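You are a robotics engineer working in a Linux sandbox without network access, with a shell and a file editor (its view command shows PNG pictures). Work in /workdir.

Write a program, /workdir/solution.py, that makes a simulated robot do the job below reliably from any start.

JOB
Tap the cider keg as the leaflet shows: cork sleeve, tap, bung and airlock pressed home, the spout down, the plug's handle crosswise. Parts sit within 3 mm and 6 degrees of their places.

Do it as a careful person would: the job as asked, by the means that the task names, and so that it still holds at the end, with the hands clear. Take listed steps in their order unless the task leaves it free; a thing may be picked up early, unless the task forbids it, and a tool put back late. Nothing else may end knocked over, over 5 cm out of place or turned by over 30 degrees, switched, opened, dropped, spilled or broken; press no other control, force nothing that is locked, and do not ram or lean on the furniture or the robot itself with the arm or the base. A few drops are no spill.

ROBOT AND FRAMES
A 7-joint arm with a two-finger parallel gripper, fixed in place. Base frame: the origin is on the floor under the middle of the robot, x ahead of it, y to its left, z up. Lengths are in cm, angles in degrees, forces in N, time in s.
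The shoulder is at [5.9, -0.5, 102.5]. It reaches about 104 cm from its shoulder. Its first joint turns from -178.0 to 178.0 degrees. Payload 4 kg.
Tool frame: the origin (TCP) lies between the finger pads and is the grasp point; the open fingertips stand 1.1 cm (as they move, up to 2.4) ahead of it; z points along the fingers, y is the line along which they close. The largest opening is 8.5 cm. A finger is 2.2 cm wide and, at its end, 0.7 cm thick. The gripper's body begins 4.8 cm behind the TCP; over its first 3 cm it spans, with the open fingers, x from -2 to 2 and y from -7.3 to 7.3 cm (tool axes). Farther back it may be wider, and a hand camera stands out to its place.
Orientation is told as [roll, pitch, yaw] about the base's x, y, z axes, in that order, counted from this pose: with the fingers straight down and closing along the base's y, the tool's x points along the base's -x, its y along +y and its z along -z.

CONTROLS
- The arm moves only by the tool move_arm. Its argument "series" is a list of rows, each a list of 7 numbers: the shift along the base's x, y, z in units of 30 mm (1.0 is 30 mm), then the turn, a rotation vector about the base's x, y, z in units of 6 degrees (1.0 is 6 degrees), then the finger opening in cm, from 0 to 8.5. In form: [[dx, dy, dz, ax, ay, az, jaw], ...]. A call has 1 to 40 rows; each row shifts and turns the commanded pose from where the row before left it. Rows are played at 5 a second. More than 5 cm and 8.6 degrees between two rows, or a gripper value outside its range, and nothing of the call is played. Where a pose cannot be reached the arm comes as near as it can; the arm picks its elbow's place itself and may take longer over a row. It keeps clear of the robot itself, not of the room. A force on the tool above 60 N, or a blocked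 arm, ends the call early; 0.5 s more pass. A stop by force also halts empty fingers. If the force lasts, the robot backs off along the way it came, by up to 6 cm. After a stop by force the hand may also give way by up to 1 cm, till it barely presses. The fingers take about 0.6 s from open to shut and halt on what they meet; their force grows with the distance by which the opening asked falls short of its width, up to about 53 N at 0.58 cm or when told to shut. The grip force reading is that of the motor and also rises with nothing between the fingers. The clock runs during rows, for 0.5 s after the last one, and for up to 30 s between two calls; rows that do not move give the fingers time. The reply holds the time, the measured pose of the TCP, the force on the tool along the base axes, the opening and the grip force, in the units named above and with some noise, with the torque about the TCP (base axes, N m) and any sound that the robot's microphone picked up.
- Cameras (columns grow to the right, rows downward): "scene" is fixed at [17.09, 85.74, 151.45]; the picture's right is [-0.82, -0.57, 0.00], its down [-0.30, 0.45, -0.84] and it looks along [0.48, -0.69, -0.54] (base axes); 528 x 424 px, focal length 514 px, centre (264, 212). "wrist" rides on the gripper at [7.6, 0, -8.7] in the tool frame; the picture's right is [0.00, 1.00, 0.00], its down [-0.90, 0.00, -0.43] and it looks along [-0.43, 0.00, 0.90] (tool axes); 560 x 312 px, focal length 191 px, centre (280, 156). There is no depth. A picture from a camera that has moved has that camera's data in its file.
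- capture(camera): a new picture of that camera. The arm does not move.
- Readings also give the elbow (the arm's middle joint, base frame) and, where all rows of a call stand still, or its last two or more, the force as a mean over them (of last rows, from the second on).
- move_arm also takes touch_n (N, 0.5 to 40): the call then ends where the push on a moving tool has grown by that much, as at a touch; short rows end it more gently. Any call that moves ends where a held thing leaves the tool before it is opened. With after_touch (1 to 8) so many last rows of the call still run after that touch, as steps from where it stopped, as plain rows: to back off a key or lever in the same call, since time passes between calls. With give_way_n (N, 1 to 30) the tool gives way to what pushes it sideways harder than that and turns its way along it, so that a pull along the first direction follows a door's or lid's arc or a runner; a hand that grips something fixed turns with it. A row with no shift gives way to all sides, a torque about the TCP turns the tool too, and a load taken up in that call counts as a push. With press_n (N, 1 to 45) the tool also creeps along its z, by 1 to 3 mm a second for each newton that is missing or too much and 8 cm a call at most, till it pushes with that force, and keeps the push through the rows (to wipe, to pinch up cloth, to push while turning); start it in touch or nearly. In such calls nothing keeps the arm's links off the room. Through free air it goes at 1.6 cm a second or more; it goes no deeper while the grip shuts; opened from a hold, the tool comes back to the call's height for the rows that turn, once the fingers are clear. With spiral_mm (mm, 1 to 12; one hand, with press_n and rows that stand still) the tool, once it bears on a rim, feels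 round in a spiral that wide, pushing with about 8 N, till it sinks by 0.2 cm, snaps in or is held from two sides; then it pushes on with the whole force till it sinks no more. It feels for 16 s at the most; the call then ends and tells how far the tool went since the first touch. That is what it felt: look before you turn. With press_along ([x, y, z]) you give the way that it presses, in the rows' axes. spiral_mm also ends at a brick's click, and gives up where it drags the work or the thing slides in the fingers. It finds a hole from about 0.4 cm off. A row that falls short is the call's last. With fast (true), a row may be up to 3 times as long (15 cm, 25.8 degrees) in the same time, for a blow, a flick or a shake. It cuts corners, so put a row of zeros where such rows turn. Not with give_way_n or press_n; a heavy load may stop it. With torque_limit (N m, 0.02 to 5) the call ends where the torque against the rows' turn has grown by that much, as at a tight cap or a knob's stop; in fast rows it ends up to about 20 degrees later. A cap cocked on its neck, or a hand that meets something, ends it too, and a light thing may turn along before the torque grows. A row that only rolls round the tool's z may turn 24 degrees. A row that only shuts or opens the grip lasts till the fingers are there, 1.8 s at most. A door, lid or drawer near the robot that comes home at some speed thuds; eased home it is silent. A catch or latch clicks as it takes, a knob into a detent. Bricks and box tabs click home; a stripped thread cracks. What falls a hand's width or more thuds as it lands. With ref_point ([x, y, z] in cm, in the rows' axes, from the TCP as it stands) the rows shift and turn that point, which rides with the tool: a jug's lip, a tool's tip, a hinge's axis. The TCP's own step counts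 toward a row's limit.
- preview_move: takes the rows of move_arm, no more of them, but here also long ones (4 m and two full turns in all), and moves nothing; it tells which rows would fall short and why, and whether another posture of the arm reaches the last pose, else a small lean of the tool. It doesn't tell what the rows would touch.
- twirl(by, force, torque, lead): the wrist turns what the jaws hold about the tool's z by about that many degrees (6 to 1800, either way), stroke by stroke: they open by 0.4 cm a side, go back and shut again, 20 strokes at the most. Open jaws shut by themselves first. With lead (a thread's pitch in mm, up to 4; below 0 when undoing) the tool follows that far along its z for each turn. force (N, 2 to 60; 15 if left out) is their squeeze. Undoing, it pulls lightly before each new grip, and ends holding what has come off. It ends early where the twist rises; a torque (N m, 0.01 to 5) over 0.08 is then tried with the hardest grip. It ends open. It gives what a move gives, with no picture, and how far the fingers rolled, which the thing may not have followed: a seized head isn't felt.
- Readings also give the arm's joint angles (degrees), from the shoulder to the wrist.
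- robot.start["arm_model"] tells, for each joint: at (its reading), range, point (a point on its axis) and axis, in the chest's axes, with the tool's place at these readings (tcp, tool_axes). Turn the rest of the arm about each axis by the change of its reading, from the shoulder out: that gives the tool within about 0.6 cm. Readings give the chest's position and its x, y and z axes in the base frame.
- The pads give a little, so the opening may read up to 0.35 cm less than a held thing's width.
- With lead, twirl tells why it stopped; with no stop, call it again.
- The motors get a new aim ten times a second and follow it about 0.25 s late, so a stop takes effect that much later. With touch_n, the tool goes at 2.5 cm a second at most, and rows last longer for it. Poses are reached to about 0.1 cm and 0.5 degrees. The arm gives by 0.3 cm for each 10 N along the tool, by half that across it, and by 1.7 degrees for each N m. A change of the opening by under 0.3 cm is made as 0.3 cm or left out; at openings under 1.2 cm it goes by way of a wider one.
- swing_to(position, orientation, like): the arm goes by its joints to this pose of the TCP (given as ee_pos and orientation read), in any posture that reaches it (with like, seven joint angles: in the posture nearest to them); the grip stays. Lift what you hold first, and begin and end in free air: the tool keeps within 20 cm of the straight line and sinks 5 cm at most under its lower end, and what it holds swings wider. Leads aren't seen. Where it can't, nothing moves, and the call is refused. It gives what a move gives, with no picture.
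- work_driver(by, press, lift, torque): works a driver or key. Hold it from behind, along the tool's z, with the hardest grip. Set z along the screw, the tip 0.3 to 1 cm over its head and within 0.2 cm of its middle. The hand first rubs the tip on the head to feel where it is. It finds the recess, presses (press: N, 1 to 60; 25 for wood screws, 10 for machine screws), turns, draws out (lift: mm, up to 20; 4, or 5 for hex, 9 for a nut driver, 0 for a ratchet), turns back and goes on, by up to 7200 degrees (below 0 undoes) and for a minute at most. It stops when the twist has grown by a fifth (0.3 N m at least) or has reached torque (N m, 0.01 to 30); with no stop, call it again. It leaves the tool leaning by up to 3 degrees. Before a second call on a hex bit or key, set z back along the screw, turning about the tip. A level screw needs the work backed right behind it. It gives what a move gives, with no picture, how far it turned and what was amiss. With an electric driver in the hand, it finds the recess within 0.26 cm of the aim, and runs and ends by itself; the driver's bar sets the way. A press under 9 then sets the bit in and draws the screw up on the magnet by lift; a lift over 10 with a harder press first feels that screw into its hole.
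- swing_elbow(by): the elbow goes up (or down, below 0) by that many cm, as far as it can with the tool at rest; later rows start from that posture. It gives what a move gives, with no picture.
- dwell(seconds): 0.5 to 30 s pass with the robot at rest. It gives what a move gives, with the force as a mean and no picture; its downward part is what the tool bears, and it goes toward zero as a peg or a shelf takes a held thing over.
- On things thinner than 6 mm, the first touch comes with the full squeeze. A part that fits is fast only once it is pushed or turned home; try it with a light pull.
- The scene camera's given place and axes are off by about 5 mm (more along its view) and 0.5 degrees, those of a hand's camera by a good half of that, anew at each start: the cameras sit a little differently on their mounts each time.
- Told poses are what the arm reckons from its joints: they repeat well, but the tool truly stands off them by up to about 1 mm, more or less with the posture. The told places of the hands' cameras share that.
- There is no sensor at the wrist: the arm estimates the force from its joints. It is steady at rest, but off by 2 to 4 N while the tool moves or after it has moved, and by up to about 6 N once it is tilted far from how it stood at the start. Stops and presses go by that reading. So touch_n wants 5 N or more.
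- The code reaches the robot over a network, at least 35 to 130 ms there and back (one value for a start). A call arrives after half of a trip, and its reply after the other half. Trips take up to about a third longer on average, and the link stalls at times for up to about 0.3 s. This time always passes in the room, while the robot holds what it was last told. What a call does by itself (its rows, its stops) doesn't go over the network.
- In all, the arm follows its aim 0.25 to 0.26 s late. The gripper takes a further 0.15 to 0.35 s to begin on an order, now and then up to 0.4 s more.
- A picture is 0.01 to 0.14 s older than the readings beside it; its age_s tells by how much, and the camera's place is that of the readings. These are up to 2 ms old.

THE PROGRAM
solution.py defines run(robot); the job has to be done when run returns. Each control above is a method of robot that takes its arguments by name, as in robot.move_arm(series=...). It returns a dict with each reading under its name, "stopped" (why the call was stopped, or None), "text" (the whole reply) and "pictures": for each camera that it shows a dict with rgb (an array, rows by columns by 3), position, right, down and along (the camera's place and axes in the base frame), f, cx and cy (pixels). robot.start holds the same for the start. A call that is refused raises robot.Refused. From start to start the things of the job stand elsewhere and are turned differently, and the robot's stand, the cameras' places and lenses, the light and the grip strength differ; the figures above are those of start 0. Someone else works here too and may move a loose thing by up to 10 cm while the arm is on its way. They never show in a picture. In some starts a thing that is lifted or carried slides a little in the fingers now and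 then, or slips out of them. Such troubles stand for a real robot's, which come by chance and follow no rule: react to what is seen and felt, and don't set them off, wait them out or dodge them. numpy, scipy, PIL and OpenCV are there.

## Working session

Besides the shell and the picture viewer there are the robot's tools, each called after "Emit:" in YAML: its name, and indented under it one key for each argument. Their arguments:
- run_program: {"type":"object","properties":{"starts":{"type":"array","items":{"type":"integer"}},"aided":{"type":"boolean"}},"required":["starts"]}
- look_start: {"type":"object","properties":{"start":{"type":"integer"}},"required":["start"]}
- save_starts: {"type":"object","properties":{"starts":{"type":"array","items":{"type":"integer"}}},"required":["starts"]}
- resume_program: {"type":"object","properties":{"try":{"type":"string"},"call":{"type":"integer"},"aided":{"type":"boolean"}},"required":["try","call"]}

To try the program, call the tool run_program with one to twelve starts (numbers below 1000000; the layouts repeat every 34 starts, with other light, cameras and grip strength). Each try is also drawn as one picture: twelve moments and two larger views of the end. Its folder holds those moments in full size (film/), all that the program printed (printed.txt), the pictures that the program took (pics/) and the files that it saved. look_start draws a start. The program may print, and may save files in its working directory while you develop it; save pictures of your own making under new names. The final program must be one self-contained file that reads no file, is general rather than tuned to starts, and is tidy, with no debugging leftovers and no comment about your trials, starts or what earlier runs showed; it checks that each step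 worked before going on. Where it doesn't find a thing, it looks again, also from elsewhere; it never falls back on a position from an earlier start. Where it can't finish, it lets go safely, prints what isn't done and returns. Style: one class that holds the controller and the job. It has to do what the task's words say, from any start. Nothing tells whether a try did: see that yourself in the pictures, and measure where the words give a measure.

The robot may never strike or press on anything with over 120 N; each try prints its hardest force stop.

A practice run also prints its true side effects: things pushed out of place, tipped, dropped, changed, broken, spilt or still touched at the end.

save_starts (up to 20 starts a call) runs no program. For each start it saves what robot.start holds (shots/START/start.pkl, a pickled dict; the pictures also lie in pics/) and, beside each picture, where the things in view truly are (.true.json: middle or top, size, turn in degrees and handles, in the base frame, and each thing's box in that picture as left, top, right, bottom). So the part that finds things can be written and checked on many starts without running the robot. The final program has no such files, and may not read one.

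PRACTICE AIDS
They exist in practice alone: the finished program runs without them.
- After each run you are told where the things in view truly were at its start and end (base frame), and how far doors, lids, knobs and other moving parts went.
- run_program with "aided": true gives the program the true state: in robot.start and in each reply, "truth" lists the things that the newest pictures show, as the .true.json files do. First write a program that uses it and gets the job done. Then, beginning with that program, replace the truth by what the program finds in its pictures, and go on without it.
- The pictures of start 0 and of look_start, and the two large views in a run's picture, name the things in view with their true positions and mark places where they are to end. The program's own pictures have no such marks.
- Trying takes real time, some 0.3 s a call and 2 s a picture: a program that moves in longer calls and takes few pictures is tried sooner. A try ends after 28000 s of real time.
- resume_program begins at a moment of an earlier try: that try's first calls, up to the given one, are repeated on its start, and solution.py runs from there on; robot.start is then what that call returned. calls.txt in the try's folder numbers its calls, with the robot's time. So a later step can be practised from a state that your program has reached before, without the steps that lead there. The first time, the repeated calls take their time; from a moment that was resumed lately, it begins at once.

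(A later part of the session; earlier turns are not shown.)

```bash
cd /workdir && cat src/b_vision.py
```

```text
# ---------------------------------------------------------------- pictures

AREA_PITCH = 0.75
AREA = grid(np.arange(10, 115, AREA_PITCH), np.arange(-105, 105, AREA_PITCH), (TABLE,)).reshape(140, 280, 3)
SURE = 0.56


def colour_maps(rgb):
    """For each material, how surely each pixel shows it (-1 to 1), judged against the green table top."""
    logs = np.log(cv2.GaussianBlur(rgb.astype(np.float32), (0, 0), 0.6) + 6)
    red, light, blue = logs[..., 0] - logs[..., 1], logs[..., 1], logs[..., 2] - logs[..., 1]
    greenness = np.where((red < 0.2) & (light > 3.8), -np.maximum(red - 0.1, blue) - red - blue, -1)
    table = greenness >= np.percentile(greenness, 92)
    for _ in range(4):
        middle = [np.median(channel[table]) for channel in (red, blue, light)]
        distance = np.hypot(red - middle[0], blue - middle[1]) + (light <= 3.8)
        table = distance <= max(0.07, distance.min())
    red, blue, light = red - middle[0], blue - middle[1], light - middle[2]

    def all_of(*tests):
        return np.clip(np.minimum.reduce(tests), -1, 1).astype(np.float32)

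    green = all_of((0.11 - np.abs(red)) / 0.04, (0.15 - np.abs(blue)) / 0.05, (0.16 - red - blue) / 0.06,
                   (light + 1.2) / 0.2)
    return {
        "table": green,
        "paper": -green,
        "wood": all_of((red - 0.17) / 0.06, (0.95 - red) / 0.2, (red - blue - 0.25) / 0.1, (light + 1.4) / 0.3),
        "walnut": all_of((red - 0.2) / 0.08, (red - blue - 0.15) / 0.1, (-0.35 - light) / 0.2),
        "white": all_of((red + blue - 0.13) / 0.06, (0.35 - red) / 0.1, (blue - 0.02) / 0.05, (light + 0.7) / 0.2),
        "red": all_of((red - 0.75) / 0.15, (blue + 0.1) / 0.15),
        "blue": all_of((blue - red - 0.13) / 0.08, (-0.4 - light) / 0.2),
    }


def new_view(camera, picture, tool, jaw):
    axes = facing(np.array(picture["along"], float), np.array(picture["down"], float))
    rgb = np.asarray(picture["rgb"])
    return Record(camera=camera, told=shift(picture["position"]) @ axes, f=picture["f"], size=rgb.shape[1::-1],
                  centre=np.array([picture["cx"], picture["cy"]]) - 0.5, colours=colour_maps(rgb),
                  tones=cv2.GaussianBlur(np.sqrt(rgb.astype(np.float32) * 128), (0, 0), 0.6), tool=tool,
                  hand=finger_solids(jaw) + [PALM] + (WRIST if camera == "scene" else []))


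def project(view, points):
    """Pixels of points in the camera's frame; what is behind the camera lands outside the picture."""
    ahead = points[..., 2:] > 0.5
    return np.where(ahead, points[..., :2] / np.where(ahead, points[..., 2:], 1) * view.f + view.centre, -1e3)


def sample(image, pixels, method=cv2.INTER_LINEAR):
    pixels = pixels.astype(np.float32)
    return cv2.remap(image, pixels[..., 0], pixels[..., 1], method)


def blocked(body, place, eye, points, grow):
    """Which points a solid, grown by so much, hides from the eye."""
    local = inverse(place)
    eye, planes = apply(local, eye), body.planes
    rate = (apply(local, points) - eye) @ planes[:, :3].T
    with np.errstate(divide="ignore", invalid="ignore"):
        crossing = (grow - planes[:, 3] - planes[:, :3] @ eye) / rate
    enter, leave = np.where(rate < 0, crossing, -9).max(1), np.where(rate > 0, crossing, 9).min(1)
    return (enter < leave) & (enter < 1) & (leave > 0)


def may_hide(body, place, eye, spot):
    """Whether a solid lies on the eye's side of a spot."""
    planes = body.planes @ inverse(place)
    parting = planes[(planes @ np.r_[spot, 1]).argmax()]
    return parting @ np.r_[eye, 1] < 0


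def silhouette(view, eye, placed_solids):
    """The pixels that these solids cover."""
    mask = np.zeros(view.size[::-1], np.uint8)
    along = np.linspace(0, 1, 12)[:, None, None]
    for body, place in placed_solids:
        points = apply(inverse(eye) @ place, np.vstack(along * body.edges[:, 0] + (1 - along) * body.edges[:, 1]))
        pixels = project(view, points[points[:, 2] > 1])
        if len(pixels) > 2:
            cv2.fillConvexPoly(mask, cv2.convexHull(np.round(pixels).astype(np.int32)), 1)
    return cv2.dilate(mask, np.ones((3, 3), np.uint8)) > 0


# ---------------------------------------------------------------- finding shapes by their colour

def lying_turns(name):
    """The ways in which a loose part may stand, lie or lean, and the tilt of its axis in each."""
    rolls = {"tap": circle(4), "plug": circle(8)[:4]}.get(name, [0])
    yaws, tilts, rolls = grid(circle(24), np.array((0, 65, 90, 115, 180)) * DEG, rolls).T
    turns = spin(Z, yaws) @ spin(Y, tilts) @ spin(Z, rolls)
    looks = turns[:, :3, :3].reshape(-1, 9) if MODELS[name].rolls else turns[:, :3, 2]
    different = np.unique(looks.round(2) + 0.0, axis=0, return_index=True)[1]
    return turns[different], tilts[different]


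def stencils(shape, turns, sight):
    """A square of probe points across a line of sight, and for each colour and turn of the shape the
    weights that compare the probes inside its outline with those just outside."""
    across = facing(sight, Y + 0.37 * X)[:3, :2]
    cells = 26 if shape.radius < 20 else 40
    cell = 2.5 * shape.radius / cells
    probes = (grid(np.arange(cells), np.arange(cells))[:, ::-1] - (cells - 1) / 2) * cell @ across.T
    colours = sorted({body.colour for body in shape.painted if body.colour})
    weights = {colour: np.zeros((len(turns), cells * cells), np.float32) for colour in colours}
    for k, turn in enumerate(turns[:, :3, :3]):
        paint = np.zeros((cells, cells), np.uint8)
        turned = [((body.corners - shape.middle) @ turn.T, body.colour) for body in shape.painted]
        for corners, colour in sorted(turned, key=lambda item: -(item[0] @ sight).max()):
            flat = corners @ across / (1 + corners @ sight / (sight @ sight))[:, None] / cell + (cells - 1) / 2
            flat -= 0.5 * unit(flat - flat.mean(0))
            cv2.fillConvexPoly(paint, cv2.convexHull(np.round(flat * 16).astype(np.int32)),
                               colours.index(colour) + 1 if colour else 9, shift=4)
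        for number, colour in enumerate(colours, 1):
            inside = (paint == number).astype(np.uint8)
            around = (cv2.dilate(inside, np.ones((5, 5), np.uint8)) > inside) & (paint != 9)
            weights[colour][k] = (inside / max(inside.sum(), 25) - around / max(around.sum(), 25)).ravel()
    return probes, {colour: w / (2 * len(colours)) for colour, w in weights.items()}


def colour_match(shape, turns, middles, sights):
    """How well (-1 to 1) the shape shows for each turn and each place of its middle. A sight is a view,
    its camera's pose and the mask of the pixels that count."""
    score, counted = 0, 0.3
    for view, eye, valid in sights:
        probes, weights = stencils(shape, turns, middles.mean(0) - eye[:3, 3])
        local = inverse(eye)
        pixels = project(view, apply(local, middles)[:, None] + probes @ local[:3, :3].T)
        seen = sample(valid, pixels)
        for colour, weight in weights.items():
            score = score + weight @ (sample(view.colours[colour], pixels) * seen).T
            counted = counted + np.abs(weight) @ seen.T
    return score / counted


def colour_peaks(colour, size, places, sights, count):
    """The places at which the views agree best on a patch of this colour and size."""
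    total, counted = np.zeros(len(places)), 0.5
    for view, eye, valid in sights:
        points = apply(inverse(eye), places)
        blur = max(1.0, 0.25 * size * view.f / np.median(norm(points)))
        maps = cv2.GaussianBlur(np.dstack([(view.colours[colour] + 1) / 2 * valid, valid]), (0, 0), blur)
        found = np.vstack([sample(maps, pixels[None])[0] for pixels in np.array_split(project(view, points), 8)])
        total, counted = total + found[:, 0], counted + found[:, 1]
    strength, peaks = total / counted, []
    while len(peaks) < count and strength.max() > 0.02:
        peaks.append(places[strength.argmax()])
        strength[norm(places[:, :2] - peaks[-1][:2]) < 0.75 * size] = 0
    return peaks


# ---------------------------------------------------------------- fitting shapes to edges

def contour(shape, eye, gap):
    """Points, about this angle apart, on the lines of a shape that an eye in its frame sees, and their tangents."""
    lines, on_solid = [], 0
    for body in shape.solids:
        left, right = (planes[:, :3] @ eye + planes[:, 3] > 0 for planes in (body.left, body.right))
        lines.append(body.edges[(left != right) | (left & right & body.sharp)])
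        on_solid += len(lines[-1])
    for segments, normals in shape.marks:
        lines.append(segments[(unit(eye - segments[:, 0]) * normals).sum(1) > 0.25])
    start, end = np.vstack(lines).swapaxes(0, 1)
    lengths = norm(unit(start - eye) - unit(end - eye)) / gap
    reached = np.cumsum(lengths)
    steps = np.arange(0.5, reached[-1])
    line = np.searchsorted(reached, steps)
    points = end[line] + ((reached[line] - steps) / lengths[line])[:, None] * (start - end)[line]
    visible = np.ones(len(points), bool)
    for body in shape.solids:
        visible &= (line >= on_solid) | ~blocked(body, np.eye(4), eye, points, -0.04)
    return points[visible], unit(end - start)[line][visible]


def nearest_edges(view, pixels, normals, reach):
    """How far along its normal each pixel is from an edge of the picture, and how clear that edge is (0 to 1)."""
    steps = np.arange(-reach - 1.5, reach + 1.6, 0.5)
    line = pixels[:, None] + steps[:, None] * normals[:, None]
    aside = (normals[:, ::-1] * (1, -1))[:, None]
    tones = sum(sample(view.tones, line + k * aside, cv2.INTER_CUBIC) for k in (-1, 0, 1)) / 3
    change = norm(tones[:, 2:] - tones[:, :-2])
    before, here, after, steps = change[:, :-2], change[:, 1:-1], change[:, 2:], steps[2:-2]
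    merit = np.where((here >= after) & (here > before), np.minimum(here, 40) * np.exp(-1.4 * (steps / reach) ** 2), 0)
    best = np.arange(len(merit)), merit.argmax(1)
    before, here, after = before[best], here[best], after[best]
    offset = steps[best[1]] + np.clip(0.25 * (before - after) / np.minimum(before - 2 * here + after, -1e-6), -0.5, 0.5)
    return offset, np.clip((here - 4) / 16, 0, 1) * (merit[best] > 0)


def edge_errors(view, eye, name, places, reach):
    """Compares a thing's lines with a picture's edges: the errors in pixels, their weights, and how they
    change with a small motion of the thing (in its frame) and of the camera (in its frame)."""
    shape, relative = MODELS[name], inverse(eye) @ places[name]
    points, tangents = contour(shape, inverse(relative)[:3, 3], (2.5 if name in PARTS else 5) / view.f)
    pixels = project(view, apply(relative, points))
    keep = ((pixels > reach + 3) & (pixels < np.array(view.size) - reach - 4)).all(1)
    others = [(body, place, 0.05) for other, place in places.items() if other != name for body in MODELS[other].bulk]
    for body, place, grow in others + [(body, view.tool, 0.15) for body in view.hand]:
        if keep.any():
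            keep[keep] = ~blocked(body, place, eye[:3, 3], apply(places[name], points[keep]), grow)
    if keep.sum() < 3:
        return None
    points, pixels = points[keep], pixels[keep]
    seen = apply(relative, points)
    across = np.cross(seen, tangents[keep] @ relative[:3, :3].T)
    across /= np.maximum(norm(across[:, :2]), 1e-9)[:, None]
    offset, weight = nearest_edges(view, pixels, across[:, :2], reach)
    gain = across * view.f / seen[:, 2:]
    own = gain @ relative[:3, :3]
    return Record(offset=offset, weight=weight, pixels=pixels,
                  by_thing=np.hstack([own, np.cross(points - shape.middle, own)]),
                  by_camera=-np.hstack([gain, np.cross(seen, gain)]))


def fit_edges(views, places, mounts, slack, reaches):
    """Moves things and camera mounts till the things' lines lie on the pictures' edges.

    slack gives, for each thing or camera to be fitted, a 6 x n matrix of the motions that are likely.
    Returns the new places and mounts, and for each thing the share of its lines that found an edge."""
    start, now = {**places, **mounts}, {**places, **mounts}
    ends = np.cumsum([0] + [motions.shape[1] for motions in slack.values()])
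    columns = {name: slice(a, b) for name, a, b in zip(slack, ends, ends[1:])}
    amounts, support = np.zeros(ends[-1]), {}
    for reach in reaches:
        rows, errors, weights, owners = [np.zeros((0, ends[-1]))], [[]], [[]], []
        for view, name in product(views, [name for name in slack if name in places]):
            found = edge_errors(view, view.told @ now[view.camera], name, {key: now[key] for key in places}, reach)
            if found:
                rows.append(np.zeros((len(found.offset), ends[-1])))
                rows[-1][:, columns[name]] = found.by_thing @ slack[name]
                if view.camera in slack:
                    rows[-1][:, columns[view.camera]] = found.by_camera @ slack[view.camera]
                errors.append(found.offset)
                weights.append(found.weight)
                owners += [name] * len(found.offset)
        rows, errors, weights = np.vstack(rows), np.concatenate(errors), np.concatenate(weights)
        step = np.zeros(ends[-1])
        for _ in range(8):
            trust = weights / (1 + ((errors - rows @ step) / (0.25 * reach)) ** 2) / (0.4 * reach) ** 2
            step = np.linalg.solve(rows.T * trust @ rows + np.eye(ends[-1]), rows.T @ (trust * errors) - amounts)
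        amounts += step
        hits = np.minimum(2 * weights, 1) * (np.abs(errors - rows @ step) < 0.9)
        for name, motions in slack.items():
            middle = MODELS[name].middle if name in places else np.zeros(3)
            now[name] = start[name] @ shift(middle) @ twist(motions @ amounts[columns[name]]) @ shift(-middle)
            mine = [owner == name for owner in owners]
            support[name] = hits[mine].sum() / (sum(mine) + 5)
    return {name: now[name] for name in places}, {name: now[name] for name in mounts}, support


def freedom(shifts, turns, axes=np.eye(3)):
    """Likely motions: so many cm along, and so many degrees about, each of the axes."""
    return np.kron(np.eye(2), axes) * np.r_[np.broadcast_to(shifts, 3), np.broadcast_to(turns, 3) * DEG]
```

```bash
cd /workdir && cat src/c_arm.py src/d_grasps.py; cat dbg.py
```

```text
# ---------------------------------------------------------------- the arm

def read_pose(reading):
    turn = Rotation.from_euler("xyz", reading["orientation"], degrees=True).as_matrix()
    return pose(turn @ FINGERS_DOWN, reading["ee_pos"])


def arm_model(start):
    told = start["arm_model"]
    chest = pose(np.transpose(start["chest axes"]), start["chest position"])
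    arm = Record(zero=np.radians(told["at"]), limits=np.radians(told["range"]), points=apply(chest, told["point"]),
                 axes=unit(np.array(told["axis"]) @ chest[:3, :3].T),
                 tool=chest @ pose(np.transpose(told["tool_axes"]), told["tcp"]))
    (arm.tool,), (arm.points,), (arm.axes,) = forward(arm, np.zeros((1, 7)))
    arm.zero = np.zeros(7)
    arm.shoulder = np.r_[arm.points[0, :2], arm.points[1, 2]]
    arm.upper, arm.fore, arm.hand = np.diff([*arm.points[[1, 3, 5], 2], arm.tool[2, 3]])
    arm.signs = np.sign(arm.axes @ (Y + Z))
    return arm


def forward(arm, joints):
    """For each row of joint angles the tool's pose, and a point on each joint's axis and its direction."""
    carried, points, axes = pose(at=np.zeros((len(joints), 3))), [], []
    for point, axis, angles in zip(arm.points, arm.axes, (joints - arm.zero).T):
        points.append(apply(carried, [point])[:, 0])
        axes.append(carried[:, :3, :3] @ axis)
        carried = carried @ shift(point) @ spin(axis, angles) @ shift(-point)
    return carried @ arm.tool, np.stack(points, 1), np.stack(axes, 1)


def converge(arm, joints, goals, turning=1.0):
    """Moves each row of joint angles as little as it can towards its goal, within the joints' ranges."""
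    weights = np.r_[np.full(3, 1 / 30), np.full(3, turning)]
    for _ in range(10):
        tools, points, axes = forward(arm, joints)
        error = np.hstack([(goals - tools)[:, :3, 3], turn_between(tools, goals)]) * weights
        rates = np.dstack([np.cross(axes, tools[:, None, :3, 3] - points), axes]) * weights
        step = rates @ np.linalg.solve(rates.swapaxes(1, 2) @ rates + 0.002 * np.eye(6), error[..., None])
        joints = np.clip(joints + np.clip(step[..., 0], -0.3, 0.3), *(arm.limits + (2 * DEG, -2 * DEG)).T)
    return joints


def ball_joint(turns, other_way):
    """The three angles, about z, y and z, that make up each turn."""
    side = -1 if other_way else 1
    return np.stack([np.arctan2(side * turns[..., 1, 2], side * turns[..., 0, 2]),
                     side * np.arccos(np.clip(turns[..., 2, 2], -1, 1)),
                     np.arctan2(side * turns[..., 2, 1], -side * turns[..., 2, 0])], -1)


def postures(arm, tools):
    """For each pose of the tool the joint angles of a fixed set of postures, and how awkward each one is."""
    swivels = np.arange(-75, 76, 15) * DEG
    reach = tools[:, :3, 3] - arm.hand * tools[:, :3, 2] - arm.shoulder
    length, ahead = norm(reach), unit(reach)[:, None]
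    bend = np.arccos(np.clip((length ** 2 - arm.upper ** 2 - arm.fore ** 2) / (2 * arm.upper * arm.fore), -1, 1))
    rise = np.arctan2(arm.fore * np.sin(bend), arm.upper + arm.fore * np.cos(bend))[:, None, None]
    above = unit(Z - ahead * ahead[..., 2:])
    out = np.cos(swivels)[:, None] * above + np.sin(swivels)[:, None] * np.cross(ahead, above)
    upper = facing(np.cos(rise) * ahead + np.sin(rise) * out, np.cross(out, ahead))[..., :3, :3]
    wrist = (upper @ spin(Y, bend)[:, None, :3, :3]).swapaxes(2, 3) @ (tools[:, None, :3, :3] @ arm.tool[:3, :3].T)
    elbow = np.broadcast_to(bend[:, None, None], upper.shape[:2] + (1,))
    joints = np.hstack([np.dstack([ball_joint(upper, back), elbow, ball_joint(wrist, flipped)])
                        for back, flipped in product((False, True), repeat=2)]) * arm.signs
    margins = np.minimum(joints - arm.limits[:, 0], arm.limits[:, 1] - joints) / DEG
    tight = np.maximum(0, 1 - margins / (25, 15, 25, 20, 25, 15, 25))
    awkward = (3 * tight ** 2).sum(2) + np.tile(swivels, 4) ** 2 + np.maximum(0, 1 - np.abs(joints[..., 5]) / 0.35)
    from_mast = norm(arm.shoulder[:2] + arm.upper * upper[..., :2, 2] - MAST)
    usable = (margins > (5, 5, 5, 3, 5, 5, 5)).all(2) & (joints[..., 3] > 14 * DEG) & np.tile(from_mast > 15, 4)
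    return joints, np.where(usable, awkward, np.inf)


def postures_along(arm, legs):
    """Like postures, for tools that go through several poses (legs, tools, 4, 4) in one posture.
    Gives the joint angles at the first pose."""
    joints, awkward = zip(*(postures(arm, tools) for tools in legs))
    jumps = np.abs(np.array(joints) - joints[0]).max((0, 3))
    return joints[0], np.where(jumps < 60 * DEG, np.max(awkward, 0) + 0.5 * jumps, np.inf)


def travel(start, goal):
    return 0.25 * np.abs(goal - start).max(-1) + 0.05 * np.abs(goal - start).sum(-1)


# ---------------------------------------------------------------- keeping clear

BODY_POINTS = np.vstack([points + 0.5 * unit(points - points.mean(0))
                         for points in (skin(body, 1.8) for body in [PALM] + WRIST)])


@lru_cache(maxsize=None)
def finger_points(jaw):
    return np.vstack([skin(body, 0.6 if k < 2 else 1.1) for k, body in enumerate(finger_solids(jaw))])


def hand_points(jaw):
    return np.vstack([finger_points(round(jaw, 1)), BODY_POINTS])


def obstacle(body, place):
    corners = apply(place, body.corners)
    return Record(planes=body.planes @ inverse(place), low=corners.min(0), high=corners.max(0))


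def clearance(poses, points, obstacles, enough, floor=TABLE):
    """For each pose of a cloud of points its least distance from the table and the obstacles, up to enough."""
    if len(poses) > 200:
        return np.concatenate([clearance(half, points, obstacles, enough, floor) for half in np.array_split(poses, 2)])
    clouds = apply(poses, points)
    gaps = np.minimum(clouds[..., 2].min(1) - floor, enough)
    low, high = clouds.min(1), clouds.max(1)
    for thing in obstacles:
        sets = np.nonzero((gaps > -0.2) & ((high > thing.low - enough) & (low < thing.high + enough)).all(1))[0]
        near = clouds[sets]
        which, point = np.nonzero(((near > thing.low - enough) & (near < thing.high + enough)).all(2))
        distances = (near[which, point] @ thing.planes[:, :3].T + thing.planes[:, 3]).max(1)
        np.minimum.at(gaps, sets[which], distances)
    return gaps


# ---------------------------------------------------------------- ways to hold a part

HOVER = 6.0
STANDOFF = 1.5
ROOMY, TIGHT = 0.9, 0.2
TWIST = 18 * DEG
LOWERING = [shift(3 * Z), shift(1.5 * Z)]
SLIDING_PUSH, HELD_PUSH, FIRM_PUSH = 18, 33, 48
EASY = 9


def grasp_table(tools, width, opening, costs):
    """Grasps: the tool's pose in the part's frame, the width gripped, the opening before and after, and a cost."""
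    fields = [("tool", float, (4, 4)), ("width", float), ("opening", float), ("cost", float)]
    return np.array([(tool, width, opening, cost) for tool, cost in zip(tools, costs)], fields).view(np.recarray)


def own_turns(name):
    """The turns about its axis after which a part looks the same."""
    return spin(Z, MODELS[name].rolls or circle(24))


def own_obstacles(name):
    return [obstacle(body, np.eye(4)) for body in MODELS[name].solids]


def hold(name, tools, width, play, costs):
    """Those poses of the tool, in a part's frame, to which the hand can come and shut on this width."""
    opening = min(width + play, WIDE_OPEN)
    for back, jaw, needed in ((0, width + 0.35, 0.03), (0, opening, 0.15), (1.5, opening, 0.15), (3, opening, 0.15)):
        clear = clearance(tools @ shift(-back * Z), hand_points(jaw), own_obstacles(name), 0.5, floor=-np.inf) > needed
        tools, costs = tools[clear], costs[clear]
    return grasp_table(tools, width, opening, costs)


def holds_across(name, face, play, leans, depths, cost):
    """Grasps across a part's axis, with the fingers leaning every way along it."""
    roll, width, low, high, spread = face
    rolls = [roll, roll + np.pi] if roll is not None else circle(16) if MODELS[name].rolls else [0]
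    roll, lean, flip, height, depth = grid(rolls, leans, (0, np.pi), np.linspace(low, high, 5)[1:], depths).T
    tools = (shift(height[:, None] * Z) @ spin(Y, np.pi - lean) @ spin(Z, flip)
             @ shift((depth - fingertip(width))[:, None] * Z))
    lines = apply(inverse(tools), grid((0, -spread, spread), (0,), np.linspace(low, high, 30))).reshape(-1, 3, 30, 3)
    gripped = ((np.abs(lines[..., 0]) < 1.05) & (lines[..., 2] < fingertip(width) - 0.15)).mean(2) * (high - low)
    costs = cost + 2.5 * np.maximum(0, 1.8 - gripped[:, 0]) + 0.5 * (1.4 - depth) * np.sin(lean)
    firm = gripped.max(1) > 0.7
    return hold(name, (spin(Z, roll - np.pi / 2) @ tools)[firm], width, play, costs[firm])


def holds_by_ends(name, play, depths, asides, cost):
    """Grasps by a part's two ends, which only serve to move it."""
    shape = MODELS[name]
    length = shape.nose + shape.back
    roll, flip, depth, aside = grid(circle(12) if shape.rolls else [0], (0, np.pi), depths, asides).T
    tools = (spin(Z, roll) @ shift((shape.back - length / 2) * Z) @ facing(X, Z) @ spin(Z, flip)
             @ shift((depth - fingertip(length))[:, None] * Z + aside[:, None] * X))
    return hold(name, tools, length, play, cost + 4 - depth + np.abs(aside))


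@lru_cache(maxsize=None)
def holds(name):
    """The ways to hold a part. Snug ones, for tight places, open the fingers less and may grip less deep."""
    shape, found = MODELS[name], []
    for cost, play, step, depths, asides in ((0, 1.4, 15, (0.5, 0.9, 1.4), (0,)),
                                             (3, 0.7, 7.5, (0.1, 0.3, 0.6), (-0.7, 0, 0.7))):
        found += [holds_across(name, face, play, np.arange(0, 181, step) * DEG, depths, cost + 2 * rank)
                  for rank, face in enumerate(shape.holds)]
        if shape.nose + shape.back < WIDE_OPEN - 0.8:
            found.append(holds_by_ends(name, play, [depth for depth in depths if depth > 0.2], asides, cost))
    return np.concatenate(found).view(np.recarray)


def pushes(name):
    """Poses of the tool, in a part's frame, at which the fingertips bear on the middle of its back."""
    jaw = {"sleeve": 1.2, "tap": 1.8}.get(name, 0.0)
    roll, lean, flip = grid(circle(4) if MODELS[name].rolls else [0], np.arange(0, 61, 15) * DEG, (0, np.pi)).T
    edge = -1.1 * (lean > 0) * np.cos(flip)
    tools = (spin(Z, roll) @ shift(MODELS[name].back * Z) @ spin(Y, np.pi - lean) @ spin(Z, flip)
             @ shift(edge[:, None] * X - fingertip(jaw) * Z))
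    clear = clearance(shift(0.3 * Z) @ tools, hand_points(jaw), own_obstacles(name), 0.5, floor=-np.inf) > 0.05
    return grasp_table(tools[clear], jaw, jaw, 4 * lean[clear])


def give(tool, force):
    """How far the tool's aim has to move to change its push by this force."""
    return 0.04 * (force + (force @ tool[:3, 2]) * tool[:3, 2])


import pickle, time, functools, traceback
np.set_printoptions(precision=2, suppress=True, linewidth=220)
LOG = open("log.txt", "w"); RECORD = []; STATE = Record(depth=0, call=0, t=0, truth={})
TRUE = {'tap plug':'plug','cork sleeve':'sleeve','wooden tap':'tap','wooden bung':'bung','white airlock':'airlock','fittings board':'board','leaflet':'leaflet'}
def log(*a): print("  " * STATE.depth + " ".join(str(x) for x in a), file=LOG, flush=True)
def short(x):
    if isinstance(x, np.ndarray) and x.shape == (4, 4): return f"<{x[:3,3]} z{x[:3,2]} y{x[:3,1]}>"
    if isinstance(x, np.ndarray): return str(x) if x.size < 8 else "arr"
    if isinstance(x, (float, np.floating)): return "%.2f" % x
    if isinstance(x, tuple): return "(" + ", ".join(short(v) for v in x) + ")"
    if isinstance(x, Record): return "view" if hasattr(x, "tones") else "{" + " ".join(f"{k}={short(v)}" for k, v in vars(x).items()) + "}"
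    if isinstance(x, list): return f"[{len(x)}]"
    return str(x)[:60]
def trace(name, args=True):
    f = getattr(KegTapper, name)
    @functools.wraps(f)
    def g(self, *a, **k):
        log(f"> {name}", *([short(x) for x in a] if args else a[:1] if a and isinstance(a[0], str) else []), f"@{STATE.call} t{STATE.t:.0f}"); STATE.depth += 1; t0 = time.process_time()
        try: r = f(self, *a, **k)
        except RuntimeError as e: log("RAISE", e); raise
        finally: STATE.depth -= 1
        if r is not None: log(f"< {name}", short(r), "cpu %.1f" % (time.process_time() - t0))
        return r
    setattr(KegTapper, name, g)
_fe = fit_edges
SUP = []
def fit_edges(*a):
    r = _fe(*a); SUP.append(r[2]); return r
_sr = KegTapper.sits_right
def sr(self, name):
    r = _sr(self, name); seat = self.seat(name); t = STATE.truth.get(name)
    if name not in self.places: log("sits", name, "GONE", SUP[-3:]); return r
    log("sits", name, r, "off", apply(inverse(seat), self.places[name][:3, 3]), "ang", np.degrees(seat[:3,:3].T @ turn_between(seat, self.places[name])), "sup %.2f" % max(s[name] for s in SUP[-3:]), "err", t and self.middle(name) - t["centre"])
    return r
KegTapper.sits_right = sr
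_plan = KegTapper.plan
def plan(self, name):
    t0 = time.process_time(); g, tool, rests = _plan(self, name)
    log("plan", name, "w%.1f o%.1f c%.1f" % (g.width, g.opening, g.cost), "z", tool[:3, 2], "rests", len(rests), rests and rests[0][:3, 2], "cpu %.0f" % (time.process_time() - t0))
    return g, tool, rests
KegTapper.plan = plan
for n in ("survey", "find", "fetch", "pick", "bring", "lay_down", "let_go", "enter", "twist_in", "put_in", "push", "ease", "press", "fit", "drive_home", "draw_out", "back_off", "start_afresh", "confirm", "withdraw", "search_part", "search_fixture"):
    trace(n, args=False)
_read = KegTapper.read
def read(self, reply):
    STATE.t = reply["time_s"]
    try: return _read(self, reply)
    finally:
        extra = ""
        name = self.held
        if name and MODELS[name].host in self.places:
            e = apply(inverse(self.seat(name)), self.places[name][:3, 3])
            if norm(e) < 6: extra = f"rel {e} F {-self.force @ self.seat(name)[:3,:3]}"
        if not getattr(STATE, "swing", 0) or reply["stopped"] or reply.get("heard"):
            log(f"#{STATE.call}", self.tool[:3, 3], f"w{self.width:.2f}", extra or f"f {self.force}", str(reply["stopped"] or "")[:50], reply.get("heard") or "", "PICS" if reply.get("pictures") else "")
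KegTapper.read = read
_step = KegTapper.swing_step
def step(self, j):
    STATE.swing = 1
    try: r = _step(self, j)
    finally: STATE.swing = 0
    if not r: log("REFUSED swing", np.degrees(j))
    return r
KegTapper.swing_step = step
def picture(self, camera):
    reply = self.robot.capture(camera=camera)
    for t in reply.get("truth") or []: STATE.truth[TRUE[t["name"]]] = t
    RECORD.append(dict(call=STATE.call, camera=camera, picture=dict(reply["pictures"][camera]), tool=self.tool, width=self.width, truth=reply.get("truth"), joints=self.joints,
                       places=dict(self.places), mounts=dict(self.mounts), held=self.held, in_hand=self.in_hand, seated=list(self.seated)))
    log(f"#{STATE.call} picture {camera} no {len(RECORD) - 1}")
    return new_view(camera, reply["pictures"][camera], self.tool, self.width)
KegTapper.picture = picture
_lih = KegTapper.look_in_hand
def lih(self, view):
    before = self.in_hand; r = _lih(self, view); d = self.in_hand @ inverse(before); m = MODELS[self.held].middle
    t = STATE.truth.get(self.held)
    log("in hand", self.held, "shift", apply(self.in_hand, m) - apply(before, m), "turn", np.degrees(turn_between(before, self.in_hand)), short(r), "err", t and self.middle(self.held) - t["centre"])
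    return r
KegTapper.look_in_hand = lih
class Counted:
    def __init__(self, robot): self.r = robot; self.start = robot.start; self.Refused = robot.Refused
    def __getattr__(self, n):
        def f(**k):
            STATE.call += 1
            try: return getattr(self.r, n)(**k)
            except self.Refused as e: log("refusal:", str(e)[:200]); raise
        return f
def run(robot):
    k = KegTapper(Counted(robot))
    try: k.run()
    except Exception: traceback.print_exc(limit=-4); log(traceback.format_exc())
    pickle.dump(dict(start={a: b for a, b in robot.start.items() if a != "pictures"}, shots=RECORD, places=k.places), open("all.pkl", "wb"))
```

```bash
cd /workdir && sed -n 1,370p src/e_class.py
```

```text
class KegTapper:
    """The controller and the job. A step that fails raises RuntimeError, and is tried again after a new look."""

    def __init__(self, robot):
        self.robot = robot
        self.arm = arm_model(robot.start)
        self.stand = [obstacle(solid(lathe((6.5, 60), (6.5, 109), sides=12)), shift(self.arm.shoulder * (1, 1, 0))),
                      obstacle(solid(lathe((4, 60), (4, 200), sides=8)), shift((*MAST, 0)))]
        self.random = np.random.default_rng(0)
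        self.mounts = {"scene": np.eye(4), "wrist": np.eye(4)}
        self.places = {}
        self.views = []
        self.part, self.tried = None, []
        self.lost, self.snapped, self.shaken, self.seated = {}, set(), set(), []
        self.held = self.in_hand = self.grasp = None
        self.jaw = robot.start["grip_width"]
        self.rest, self.strain = np.zeros(3), np.zeros(3)
        self.read(robot.start)

    # ------------------------------------------------------------ moving

    def read(self, reply):
        """Takes in a reply, notices a snap or a lost part, and gives why the call was stopped, if it was."""
        self.tool, self.joints = read_pose(reply), np.radians(reply["joint angles"])
        self.width = reply["grip_width"]
        self.force = np.array(reply.get("mean force") or reply["wrist_force"])
        if "snap" in str(reply.get("heard")):
            self.snapped.add(self.part)
        if "pop" in str(reply.get("heard")):
            self.shaken.update(self.seated)
        if self.held:
            self.places[self.held] = self.tool @ self.in_hand
        if self.held and (self.width < 0.5 or "left the tool" in str(reply["stopped"])):
            name, self.held = self.held, None
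            if not self.in_hole(name):
                self.forget(name)
            raise RuntimeError(f"the {name} has slipped out of the fingers")
        return reply["stopped"]

    def move(self, goal, pace=1.0, **options):
        """Moves the tool in a straight line, by at most so many cm a row; keeps count of how far it lags its aim."""
        way, turn = (goal - self.tool)[:3, 3], turn_between(self.tool, goal)
        count = int(min(max(norm(way) / pace, norm(turn) / (4 * DEG)), 39)) + 1
        row = [*(way / 3 / count).tolist(), *(turn / (6 * DEG) / count).tolist(), self.jaw]
        stopped = self.read(self.robot.move_arm(series=[row] * count, **options))
        self.strain = np.zeros(3) if stopped else self.strain + (goal - self.tool)[:3, 3]
        return stopped

    def go(self, goal, within=0.3):
        """Moves through what should be free air, and makes sure that the tool has arrived."""
        for _ in range(3):
            stopped = self.move(goal, touch_n=12)
            if stopped:
                raise RuntimeError(f"the hand has met something ({stopped})")
            miss = max(norm((goal - self.tool)[:3, 3]), 10 * norm(turn_between(self.tool, goal)))
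            if miss < within:
                break
        if miss > 0.4:
            raise RuntimeError("the arm has fallen short")

    def touch(self, goal):
        """Moves slowly towards the goal till the tool meets something; pushes count from the force before it."""
        self.rest, self.strain = self.force, np.zeros(3)
        self.move(goal, pace=0.25, touch_n=7)

    def push(self, axis, limit, distance):
        """Pushes along the axis, harder each step and giving way sideways, till the part snaps in, the force
        reaches the limit or the tool has gone that far."""
        start, snapped = self.tool[:3, 3], len(self.snapped)
        for _ in range(25):
            force = self.rest - self.force
            if len(self.snapped) > snapped or force @ axis > limit or (self.tool[:3, 3] - start) @ axis > distance:
                break
            wanted = min(max(force @ axis, 3) + 5, limit + 3) * axis
            if self.move(shift(give(self.tool, wanted - force)) @ self.tool, pace=0.3):
                break

    def ease(self):
        """Takes the push off, all but a trace, so that the tool stays where it is."""
        if norm(self.strain) > 0.3:
            self.move(shift(0.15 * unit(self.strain) - self.strain) @ self.tool, pace=0.5)

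    def grip(self, jaw):
        """Opens or shuts the fingers, and waits till they stand still."""
        self.jaw, before = float(jaw), np.inf
        while abs(self.width - jaw) > 0.2 and abs(self.width - before) > 0.1:
            before = self.width
            self.read(self.robot.move_arm(series=[[0, 0, 0, 0, 0, 0, self.jaw]] * 2))

    def obstacles(self, without=None):
        return self.stand + [obstacle(body, place) for name, place in self.places.items() if name != without
                             for body in MODELS[name].bulk]

    def moving_points(self):
        """Points all over the hand and what it holds, in the tool's frame."""
        load = [apply(self.in_hand, MODELS[self.held].skin)] if self.held else []
        return np.vstack([hand_points(self.width)] + load)

    def way_is_clear(self, way, obstacles):
        """Whether straight joint moves through these postures keep clear; nearer the ends they may come closer."""
        shares = np.linspace(0, 1, 7, endpoint=False)[:, None]
        joints = np.vstack([a + shares * (b - a) for a, b in zip(way, way[1:])] + [way[-1]])
        tools, pivots, axes = forward(self.arm, joints)
        gaps = clearance(tools, self.moving_points(), obstacles, 2.0)
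        points = apply(tools, self.moving_points())
        needed = np.minimum(*(gaps[end] - 0.15 + 0.15 * norm(points - points[end]).min(1) for end in (0, -1)))
        forearms = shift(pivots[:, 3]) @ facing(pivots[:, 5] - pivots[:, 3], axes[:, 3])
        room = clearance(forearms, np.linspace(0 * Z, self.arm.fore * Z, 9), obstacles[1:], 7.5)
        return (gaps >= np.minimum(needed, 1.8)).all() and room.min() > room[0] - 0.5

    def way_to(self, goal):
        """A clear chain of postures to the goal, in which the TCP rises, goes straight across and sinks."""
        obstacles = self.obstacles(without=self.held)
        ends = forward(self.arm, np.array([self.joints, goal]))[0]
        count = 2 + int(np.abs(goal - self.joints).max() / (35 * DEG) + norm(ends[1, :3, 3] - ends[0, :3, 3]) / 25)
        shares = np.linspace(0, 1, count)[:, None]
        for attempt in range(48):
            even = self.joints + shares * (goal - self.joints)
            even += (attempt >= 24) * np.sin(np.pi * shares) * self.random.normal(0, 20 * DEG, 7)
            corners = ends[:, :3, 3] - (attempt >= 8) * self.random.uniform(0, 8, (2, 1)) * ends[:, :3, 2]
            corners += (attempt >= 16) * self.random.normal(0, 5, (2, 3)) * (1, 1, 0)
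            corners[:, 2] = np.maximum(corners[:, 2], TABLE + 8 + 5.5 * (attempt % 8))
            stops = pose(forward(self.arm, even)[0][:, :3, :3], corners[0] + shares * (corners[1] - corners[0]))
            way = [self.joints]
            for joints in [*converge(self.arm, even, stops, turning=0.1), goal]:
                if np.abs(joints - way[-1]).max() > 1 * DEG:
                    way.append(joints)
            if np.abs(np.diff(way, axis=0)).max(initial=0) < 70 * DEG and self.way_is_clear(way, obstacles):
                return way[1:]
        return None

    def reach(self, *tools):
        """Brings the tool through free air to the first pose, in a posture from which it can go on to the others.
        Gives whether there was a clear way."""
        (joints,), (costs,) = postures_along(self.arm, np.array(tools)[:, None])
        for _ in range(8):
            best = (costs + travel(self.joints, joints)).argmin()
            if np.isinf(costs[best]):
                break
            costs[np.abs(joints - joints[best]).max(1) < 25 * DEG] = np.inf
            way = self.way_to(converge(self.arm, joints[[best]], tools[0][None])[0])
            if way is not None and all(self.swing_step(posture) for posture in way):
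                return True
        return False

    def swing(self, *tools):
        if not self.reach(*tools):
            raise RuntimeError("there is no clear way for the arm")

    def swing_step(self, joints):
        """Goes to a posture; gives whether the robot accepted it."""
        tool = forward(self.arm, joints[None])[0][0]
        angles = Rotation.from_matrix(tool[:3, :3] @ FINGERS_DOWN).as_euler("xyz", degrees=True)
        try:
            stopped = self.read(self.robot.swing_to(position=tool[:3, 3].tolist(), orientation=angles.tolist(),
                                                    like=np.degrees(joints).tolist()))
        except self.robot.Refused:
            return False
        if stopped:
            raise RuntimeError(f"the arm was stopped on its way ({stopped})")
        return True

    # ------------------------------------------------------------ looking

    def picture(self, camera):
        return new_view(camera, self.robot.capture(camera=camera)["pictures"][camera], self.tool, self.width)

    def look_at(self, spot, side, distance=28.0):
        """Takes a picture of a spot with the hand's camera, from as near to this side of it as the arm can."""
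        azimuth, elevation, farther, roll = grid(circle(12), np.arange(20, 90, 13) * DEG, (-4, 0, 7), circle(12)).T
        sides = slope(azimuth, elevation)
        tools = (shift(spot + (distance + farther)[:, None] * sides) @ facing(-sides, Z) @ spin(Z, roll)
                 @ spin(X, -12 * DEG) @ inverse(CAMERA))
        joints, awkward = postures(self.arm, tools)
        costs = (awkward + travel(self.joints, joints)).min(1)
        costs += 6 * norm(sides - unit(side)) + 0.08 * np.abs(farther) + 4 * (1 + tools[:, 2, 2])
        points, obstacles = self.moving_points(), self.obstacles(without=self.held)
        free = (tool for tool in tools[np.argsort(costs)[:np.isfinite(costs).sum()]]
                if clearance(tool[None], points, obstacles, 4.0) > 2.5)
        if any(self.reach(tool) for tool in islice(free, 0, 20, 5)):
            return self.picture("wrist")
        raise RuntimeError("the camera cannot be brought there")

    def eye(self, view):
        return view.told @ self.mounts[view.camera]

    def sights(self, views, name, spot=None):
        """The views, each with its camera's pose and the pixels in which the named thing could be told at the spot."""
        sights = []
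        for view in views:
            eye = self.eye(view)
            covering = [(body, view.tool) for body in view.hand]
            for other, place in self.places.items():
                for body in MODELS[other].solids if other != name else ():
                    if other != "board" or spot is not None and may_hide(body, place, eye[:3, 3], spot):
                        covering.append((body, place))
            sights.append((view, eye, (~silhouette(view, eye, covering)).astype(np.float32)))
        return sights

    def refine(self, name, place, views, slack, reaches):
        """Fits a thing to the pictures' edges from this pose on; gives the pose and how well it shows there (0 to 1)."""
        places, _, support = fit_edges(views, {**self.places, name: place}, self.mounts, {name: slack}, reaches)
        middle = apply(places[name], [MODELS[name].middle])
        colour = colour_match(MODELS[name], places[name][None], middle, self.sights(views, name, middle[0]))
        return places[name], (support[name] + colour.item()) / 2

    def search_fixture(self, name, views, area):
        """The pose and the sureness of the keg, the board or the leaflet, whose middle lies over the area."""
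        shape = MODELS[name]
        sights = self.sights(views, name)
        offsets = grid(*[np.linspace(-0.45, 0.45, 15) * shape.radius] * 2, (0,))
        guesses = []
        for peak in colour_peaks(shape.solids[0].colour, shape.radius, area + shape.middle[2] * Z, sights, 20):
            away = bearing(peak - self.arm.shoulder)
            turns = spin(Z, circle(24) if name == "board" else away + np.linspace(-80, 80, 17) * DEG)
            scores = colour_match(shape, turns, peak + offsets, sights)
            for k in np.argsort(-scores.max(1))[:5]:
                guesses.append((scores[k].max(), shift(peak + offsets[scores[k].argmax()]) @ turns[k] @ shift(-shape.middle)))
        guesses.sort(key=lambda guess: -guess[0])
        fits = [self.refine(name, place, views, freedom((3, 3, 0), (0, 0, 15)), (10, 7, 5, 3, 2)) for _, place in guesses[:8]]
        return max(fits, key=lambda fit: fit[1], default=(None, 0))

    def search_part(self, name, views, area):
        """The pose and the sureness of a loose part, however it lies, whose middle is over the area."""
        shape, (turns, tilts) = MODELS[name], lying_turns(name)
        lowest = apply(turns, shape.corners - shape.middle)[..., 2].min(1)
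        offsets = grid(*[np.linspace(-0.85, 0.85, 13) * min(shape.radius, 4)] * 2, np.arange(1, 4.6, 0.7))
        guesses = []
        for peak in colour_peaks(shape.solids[-1].colour, 3.5, np.vstack([area + 2 * Z, area + 3.8 * Z]),
                                 self.sights(views, name), 8):
            middles = offsets + (*peak[:2], TABLE)
            on_board = (np.abs(apply(inverse(self.places["board"]), middles)[:, :2]) < (9, 11)).all(1)
            gaps = lowest[:, None] + offsets[:, 2]
            scores = colour_match(shape, turns, middles, self.sights(views, name, peak))
            scores[(gaps < -0.45) | (gaps > 0.45 + 3.4 * on_board)] = -1
            for tilt in np.unique(tilts):
                for k in np.argsort(-scores.max(1) * (tilts == tilt))[:2]:
                    guesses.append((scores[k].max(), shift(middles[scores[k].argmax()]) @ turns[k] @ shift(-shape.middle)))
        guesses.sort(key=lambda guess: -guess[0])
        fits = [self.refine(name, place, views, freedom(0.5, 15), (6, 4, 3, 2)) for _, place in guesses[:20]]
        place, _ = max(fits, key=lambda fit: fit[1], default=(None, 0))
        return self.refine(name, place, views, freedom(0.5, 15), (3, 2, 1.5, 1.5)) if fits else (None, 0)

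    def middle(self, name):
        return apply(self.places[name], MODELS[name].middle)

    def bare_table(self, views):
        """A mask over the places of AREA: where the views agree on bare table."""
        green = counted = 0
        for view, eye, valid in self.sights(views, None):
            pixels = project(view, apply(inverse(eye), AREA))
            seen = sample(valid, pixels)
            green, counted = green + seen * sample(cv2.blur(view.colours["table"], (3, 3)), pixels), counted + seen
        bare = cv2.medianBlur((green > 0.5 * counted + 0.1).astype(np.uint8), 5)
        _, patches, sizes, _ = cv2.connectedComponentsWithStats(bare)
        return (patches == 1 + sizes[1:, cv2.CC_STAT_AREA].argmax()).astype(np.uint8)

    def table_top(self, views):
        """The places of AREA that belong to the table."""
        mask = self.bare_table(views)
        return AREA[cv2.fillConvexPoly(mask, cv2.convexHull(cv2.findNonZero(mask)), 1) > 0]

    def find_fixtures(self):
        """Finds the keg, the board and the leaflet roughly, in the scene's picture and if need be from above."""
        views = [self.picture("scene")]
        distance = norm(AREA[::2, ::2, :2] - self.arm.shoulder[:2])
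        area = AREA[::2, ::2][(distance > 28) & (distance < 110)]
        for direction in np.array((30, -10, 60, -50, 0)) * DEG:
            for name in FIXTURES:
                if name not in self.places:
                    place, sureness = self.search_fixture(name, views, area)
                    self.places.update({name: place} if sureness > 0.33 else {})
            if "keg" in self.places and "board" in self.places:
                return
            spot = self.arm.shoulder * (1, 1, 0) + 55 * heading(direction) + TABLE * Z
            views = views[1:] + [self.look_at(spot, slope(direction + np.pi, 70 * DEG), 50), self.picture("scene")]
        raise RuntimeError("the keg and the board are not to be seen")

    def survey(self):
        """Looks over the table from several sides: finds the fixtures, the cameras' mounts and the loose parts."""
        self.grip(WIDE_OPEN)
        self.find_fixtures()
        board, keg = self.places["board"], self.places["keg"]
        back = bearing(self.arm.shoulder - board[:3, 3])
        views = [self.look_at(apply(board, (0, 4, 2)), slope(back - 60 * DEG, 60 * DEG)),
                 self.look_at(apply(board, (6, 0, 2)), slope(back + np.pi, 70 * DEG)),
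                 self.look_at(apply(board, (0, -6, 2)), slope(back + 60 * DEG, 60 * DEG)),
                 self.look_at(apply(keg, (-8, 0, 12)), slope(bearing(-keg[:3, 0]) - 20 * DEG, 45 * DEG), 24)]
        self.views = views + [self.picture("scene")]
        for name, reach in (("board", 14), ("keg", 0 if self.seated else 5)):
            area = AREA[norm(AREA - self.places[name][:3, 3]) < reach]
            place, sureness = self.search_fixture(name, views, area) if reach else (None, 0)
            self.places.update({name: place} if sureness > 0.45 else {})
        self.calibrate()
        area = self.table_top(self.views)
        for name in ("tap", "sleeve", "bung", "airlock", "plug"):
            if name not in self.seated and not self.in_hole(name):
                self.places.pop(name, None)
                place, sureness = self.search_part(name, self.views, area)
                self.places.update({name: place} if sureness > SURE else {})

    def calibrate(self):
        """Fits the fixtures and the two cameras' mounts to the survey's pictures."""
        flat = freedom((1, 1, 0), (0, 0, 3))
        near = {"keg": flat, "board": flat, "wrist": freedom(0.3, 0.3)}
        far = {"scene": freedom((0.5, 0.5, 1), 0.5), **({"leaflet": 2 * flat} if "leaflet" in self.places else {})}
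        before, fixtures = self.places["keg"], {name: self.places[name] for name in FIXTURES if name in self.places}
        for views, slack, reaches in ((self.views[:-1], near, (4, 3, 2, 2, 1.5)),
                                      (self.views, {**far, "keg": flat / 999, "board": flat / 999}, (10, 7, 5, 3)),
                                      (self.views, {**near, **far}, (3, 2, 2, 1.5))):
            fixtures, self.mounts, _ = fit_edges(views, fixtures, self.mounts, slack, reaches)
        self.places.update(fixtures)
        self.places.update({name: fixtures["keg"] @ inverse(before) @ self.places[name] for name in self.seated})

    def forget(self, name):
        self.lost[name] = self.middle(name)
        del self.places[name]

    def find(self, name):
        """Finds a loose part anew: near where it was last, then all round the keg and the board."""
        spots = [self.lost.get(name, self.middle("board")), *apply(self.places["keg"], [(-16, 0, 0), (0, 12, 0), (0, -12, 0), (16, 0, 0)]),
                 *apply(self.places["board"], [(14, 0, 0), (0, 16, 0), (-10, 0, 0)])]
        area, views = self.table_top(self.views), []
        self.grip(WIDE_OPEN)
        for spot in spots:
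            for _ in range(3):
                side = bearing(spot - self.places["keg"][:3, 3]) + self.random.uniform(-1.5, 1.5)
                views.append(self.look_at((*spot[:2], TABLE + 2), slope(side, 55 * DEG), 22))
                place, sureness = self.search_part(name, views[-3:] + [self.picture("scene")], area)
                if sureness < 0.4:
                    break
                before, spot = spot, apply(place, MODELS[name].middle)
                if sureness > SURE and len(views) > 1 and norm((spot - before)[:2]) < 3:
                    self.places[name] = place
                    return
        raise RuntimeError(f"the {name} is not to be seen")

    def look_in_hand(self, view):
        """Fits the held part anew, which may have slid or swivelled between the pads."""
        name, fits = self.held, []
        centre = shift(apply(self.in_hand, MODELS[name].middle))
        for x, z, angle in grid((0, -0.7, 0.7), (0, -0.7, 0.7), np.radians((0, -20, 20, -40, 40))):
            guess = shift((x, 0, z)) @ centre @ spin(Y, angle) @ inverse(centre) @ self.in_hand
            slack = freedom((0.3, 0.15, 0.3), (1, 6, 1), guess[:3, :3].T)
            places, _, support = fit_edges([view], {**self.places, name: self.tool @ guess}, self.mounts, {name: slack},
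                                           (7, 5, 3, 2, 1.5, 1.5))
            slid = norm(apply(places[name], MODELS[name].middle) - self.middle(name))
            swivelled = norm(turn_between(self.places[name], places[name]))
            fits.append((support[name] - 0.04 * slid - 0.12 * swivelled, places[name]))
            if fits[0][0] > 0.77:
                break
        self.places[name] = max(fits, key=lambda fit: fit[0])[1]
        self.in_hand = inverse(self.tool) @ self.places[name]

    def look_at_host(self, view):
        """Corrects the place of the held part's host by the picture that shows them both."""
        slack = {MODELS[self.held].host: freedom(0.06, 0.1)}
        self.places = fit_edges([view], self.places, self.mounts, slack, (4, 3, 2, 1.5))[0]

    # ------------------------------------------------------------ planning

    def seat(self, name):
        return self.places[MODELS[name].host] @ MODELS[name].seat

    def height(self, name):
        """How far a part stands out of its seat."""
        return apply(inverse(self.seat(name)), self.places[name][:3, 3])[2]
```

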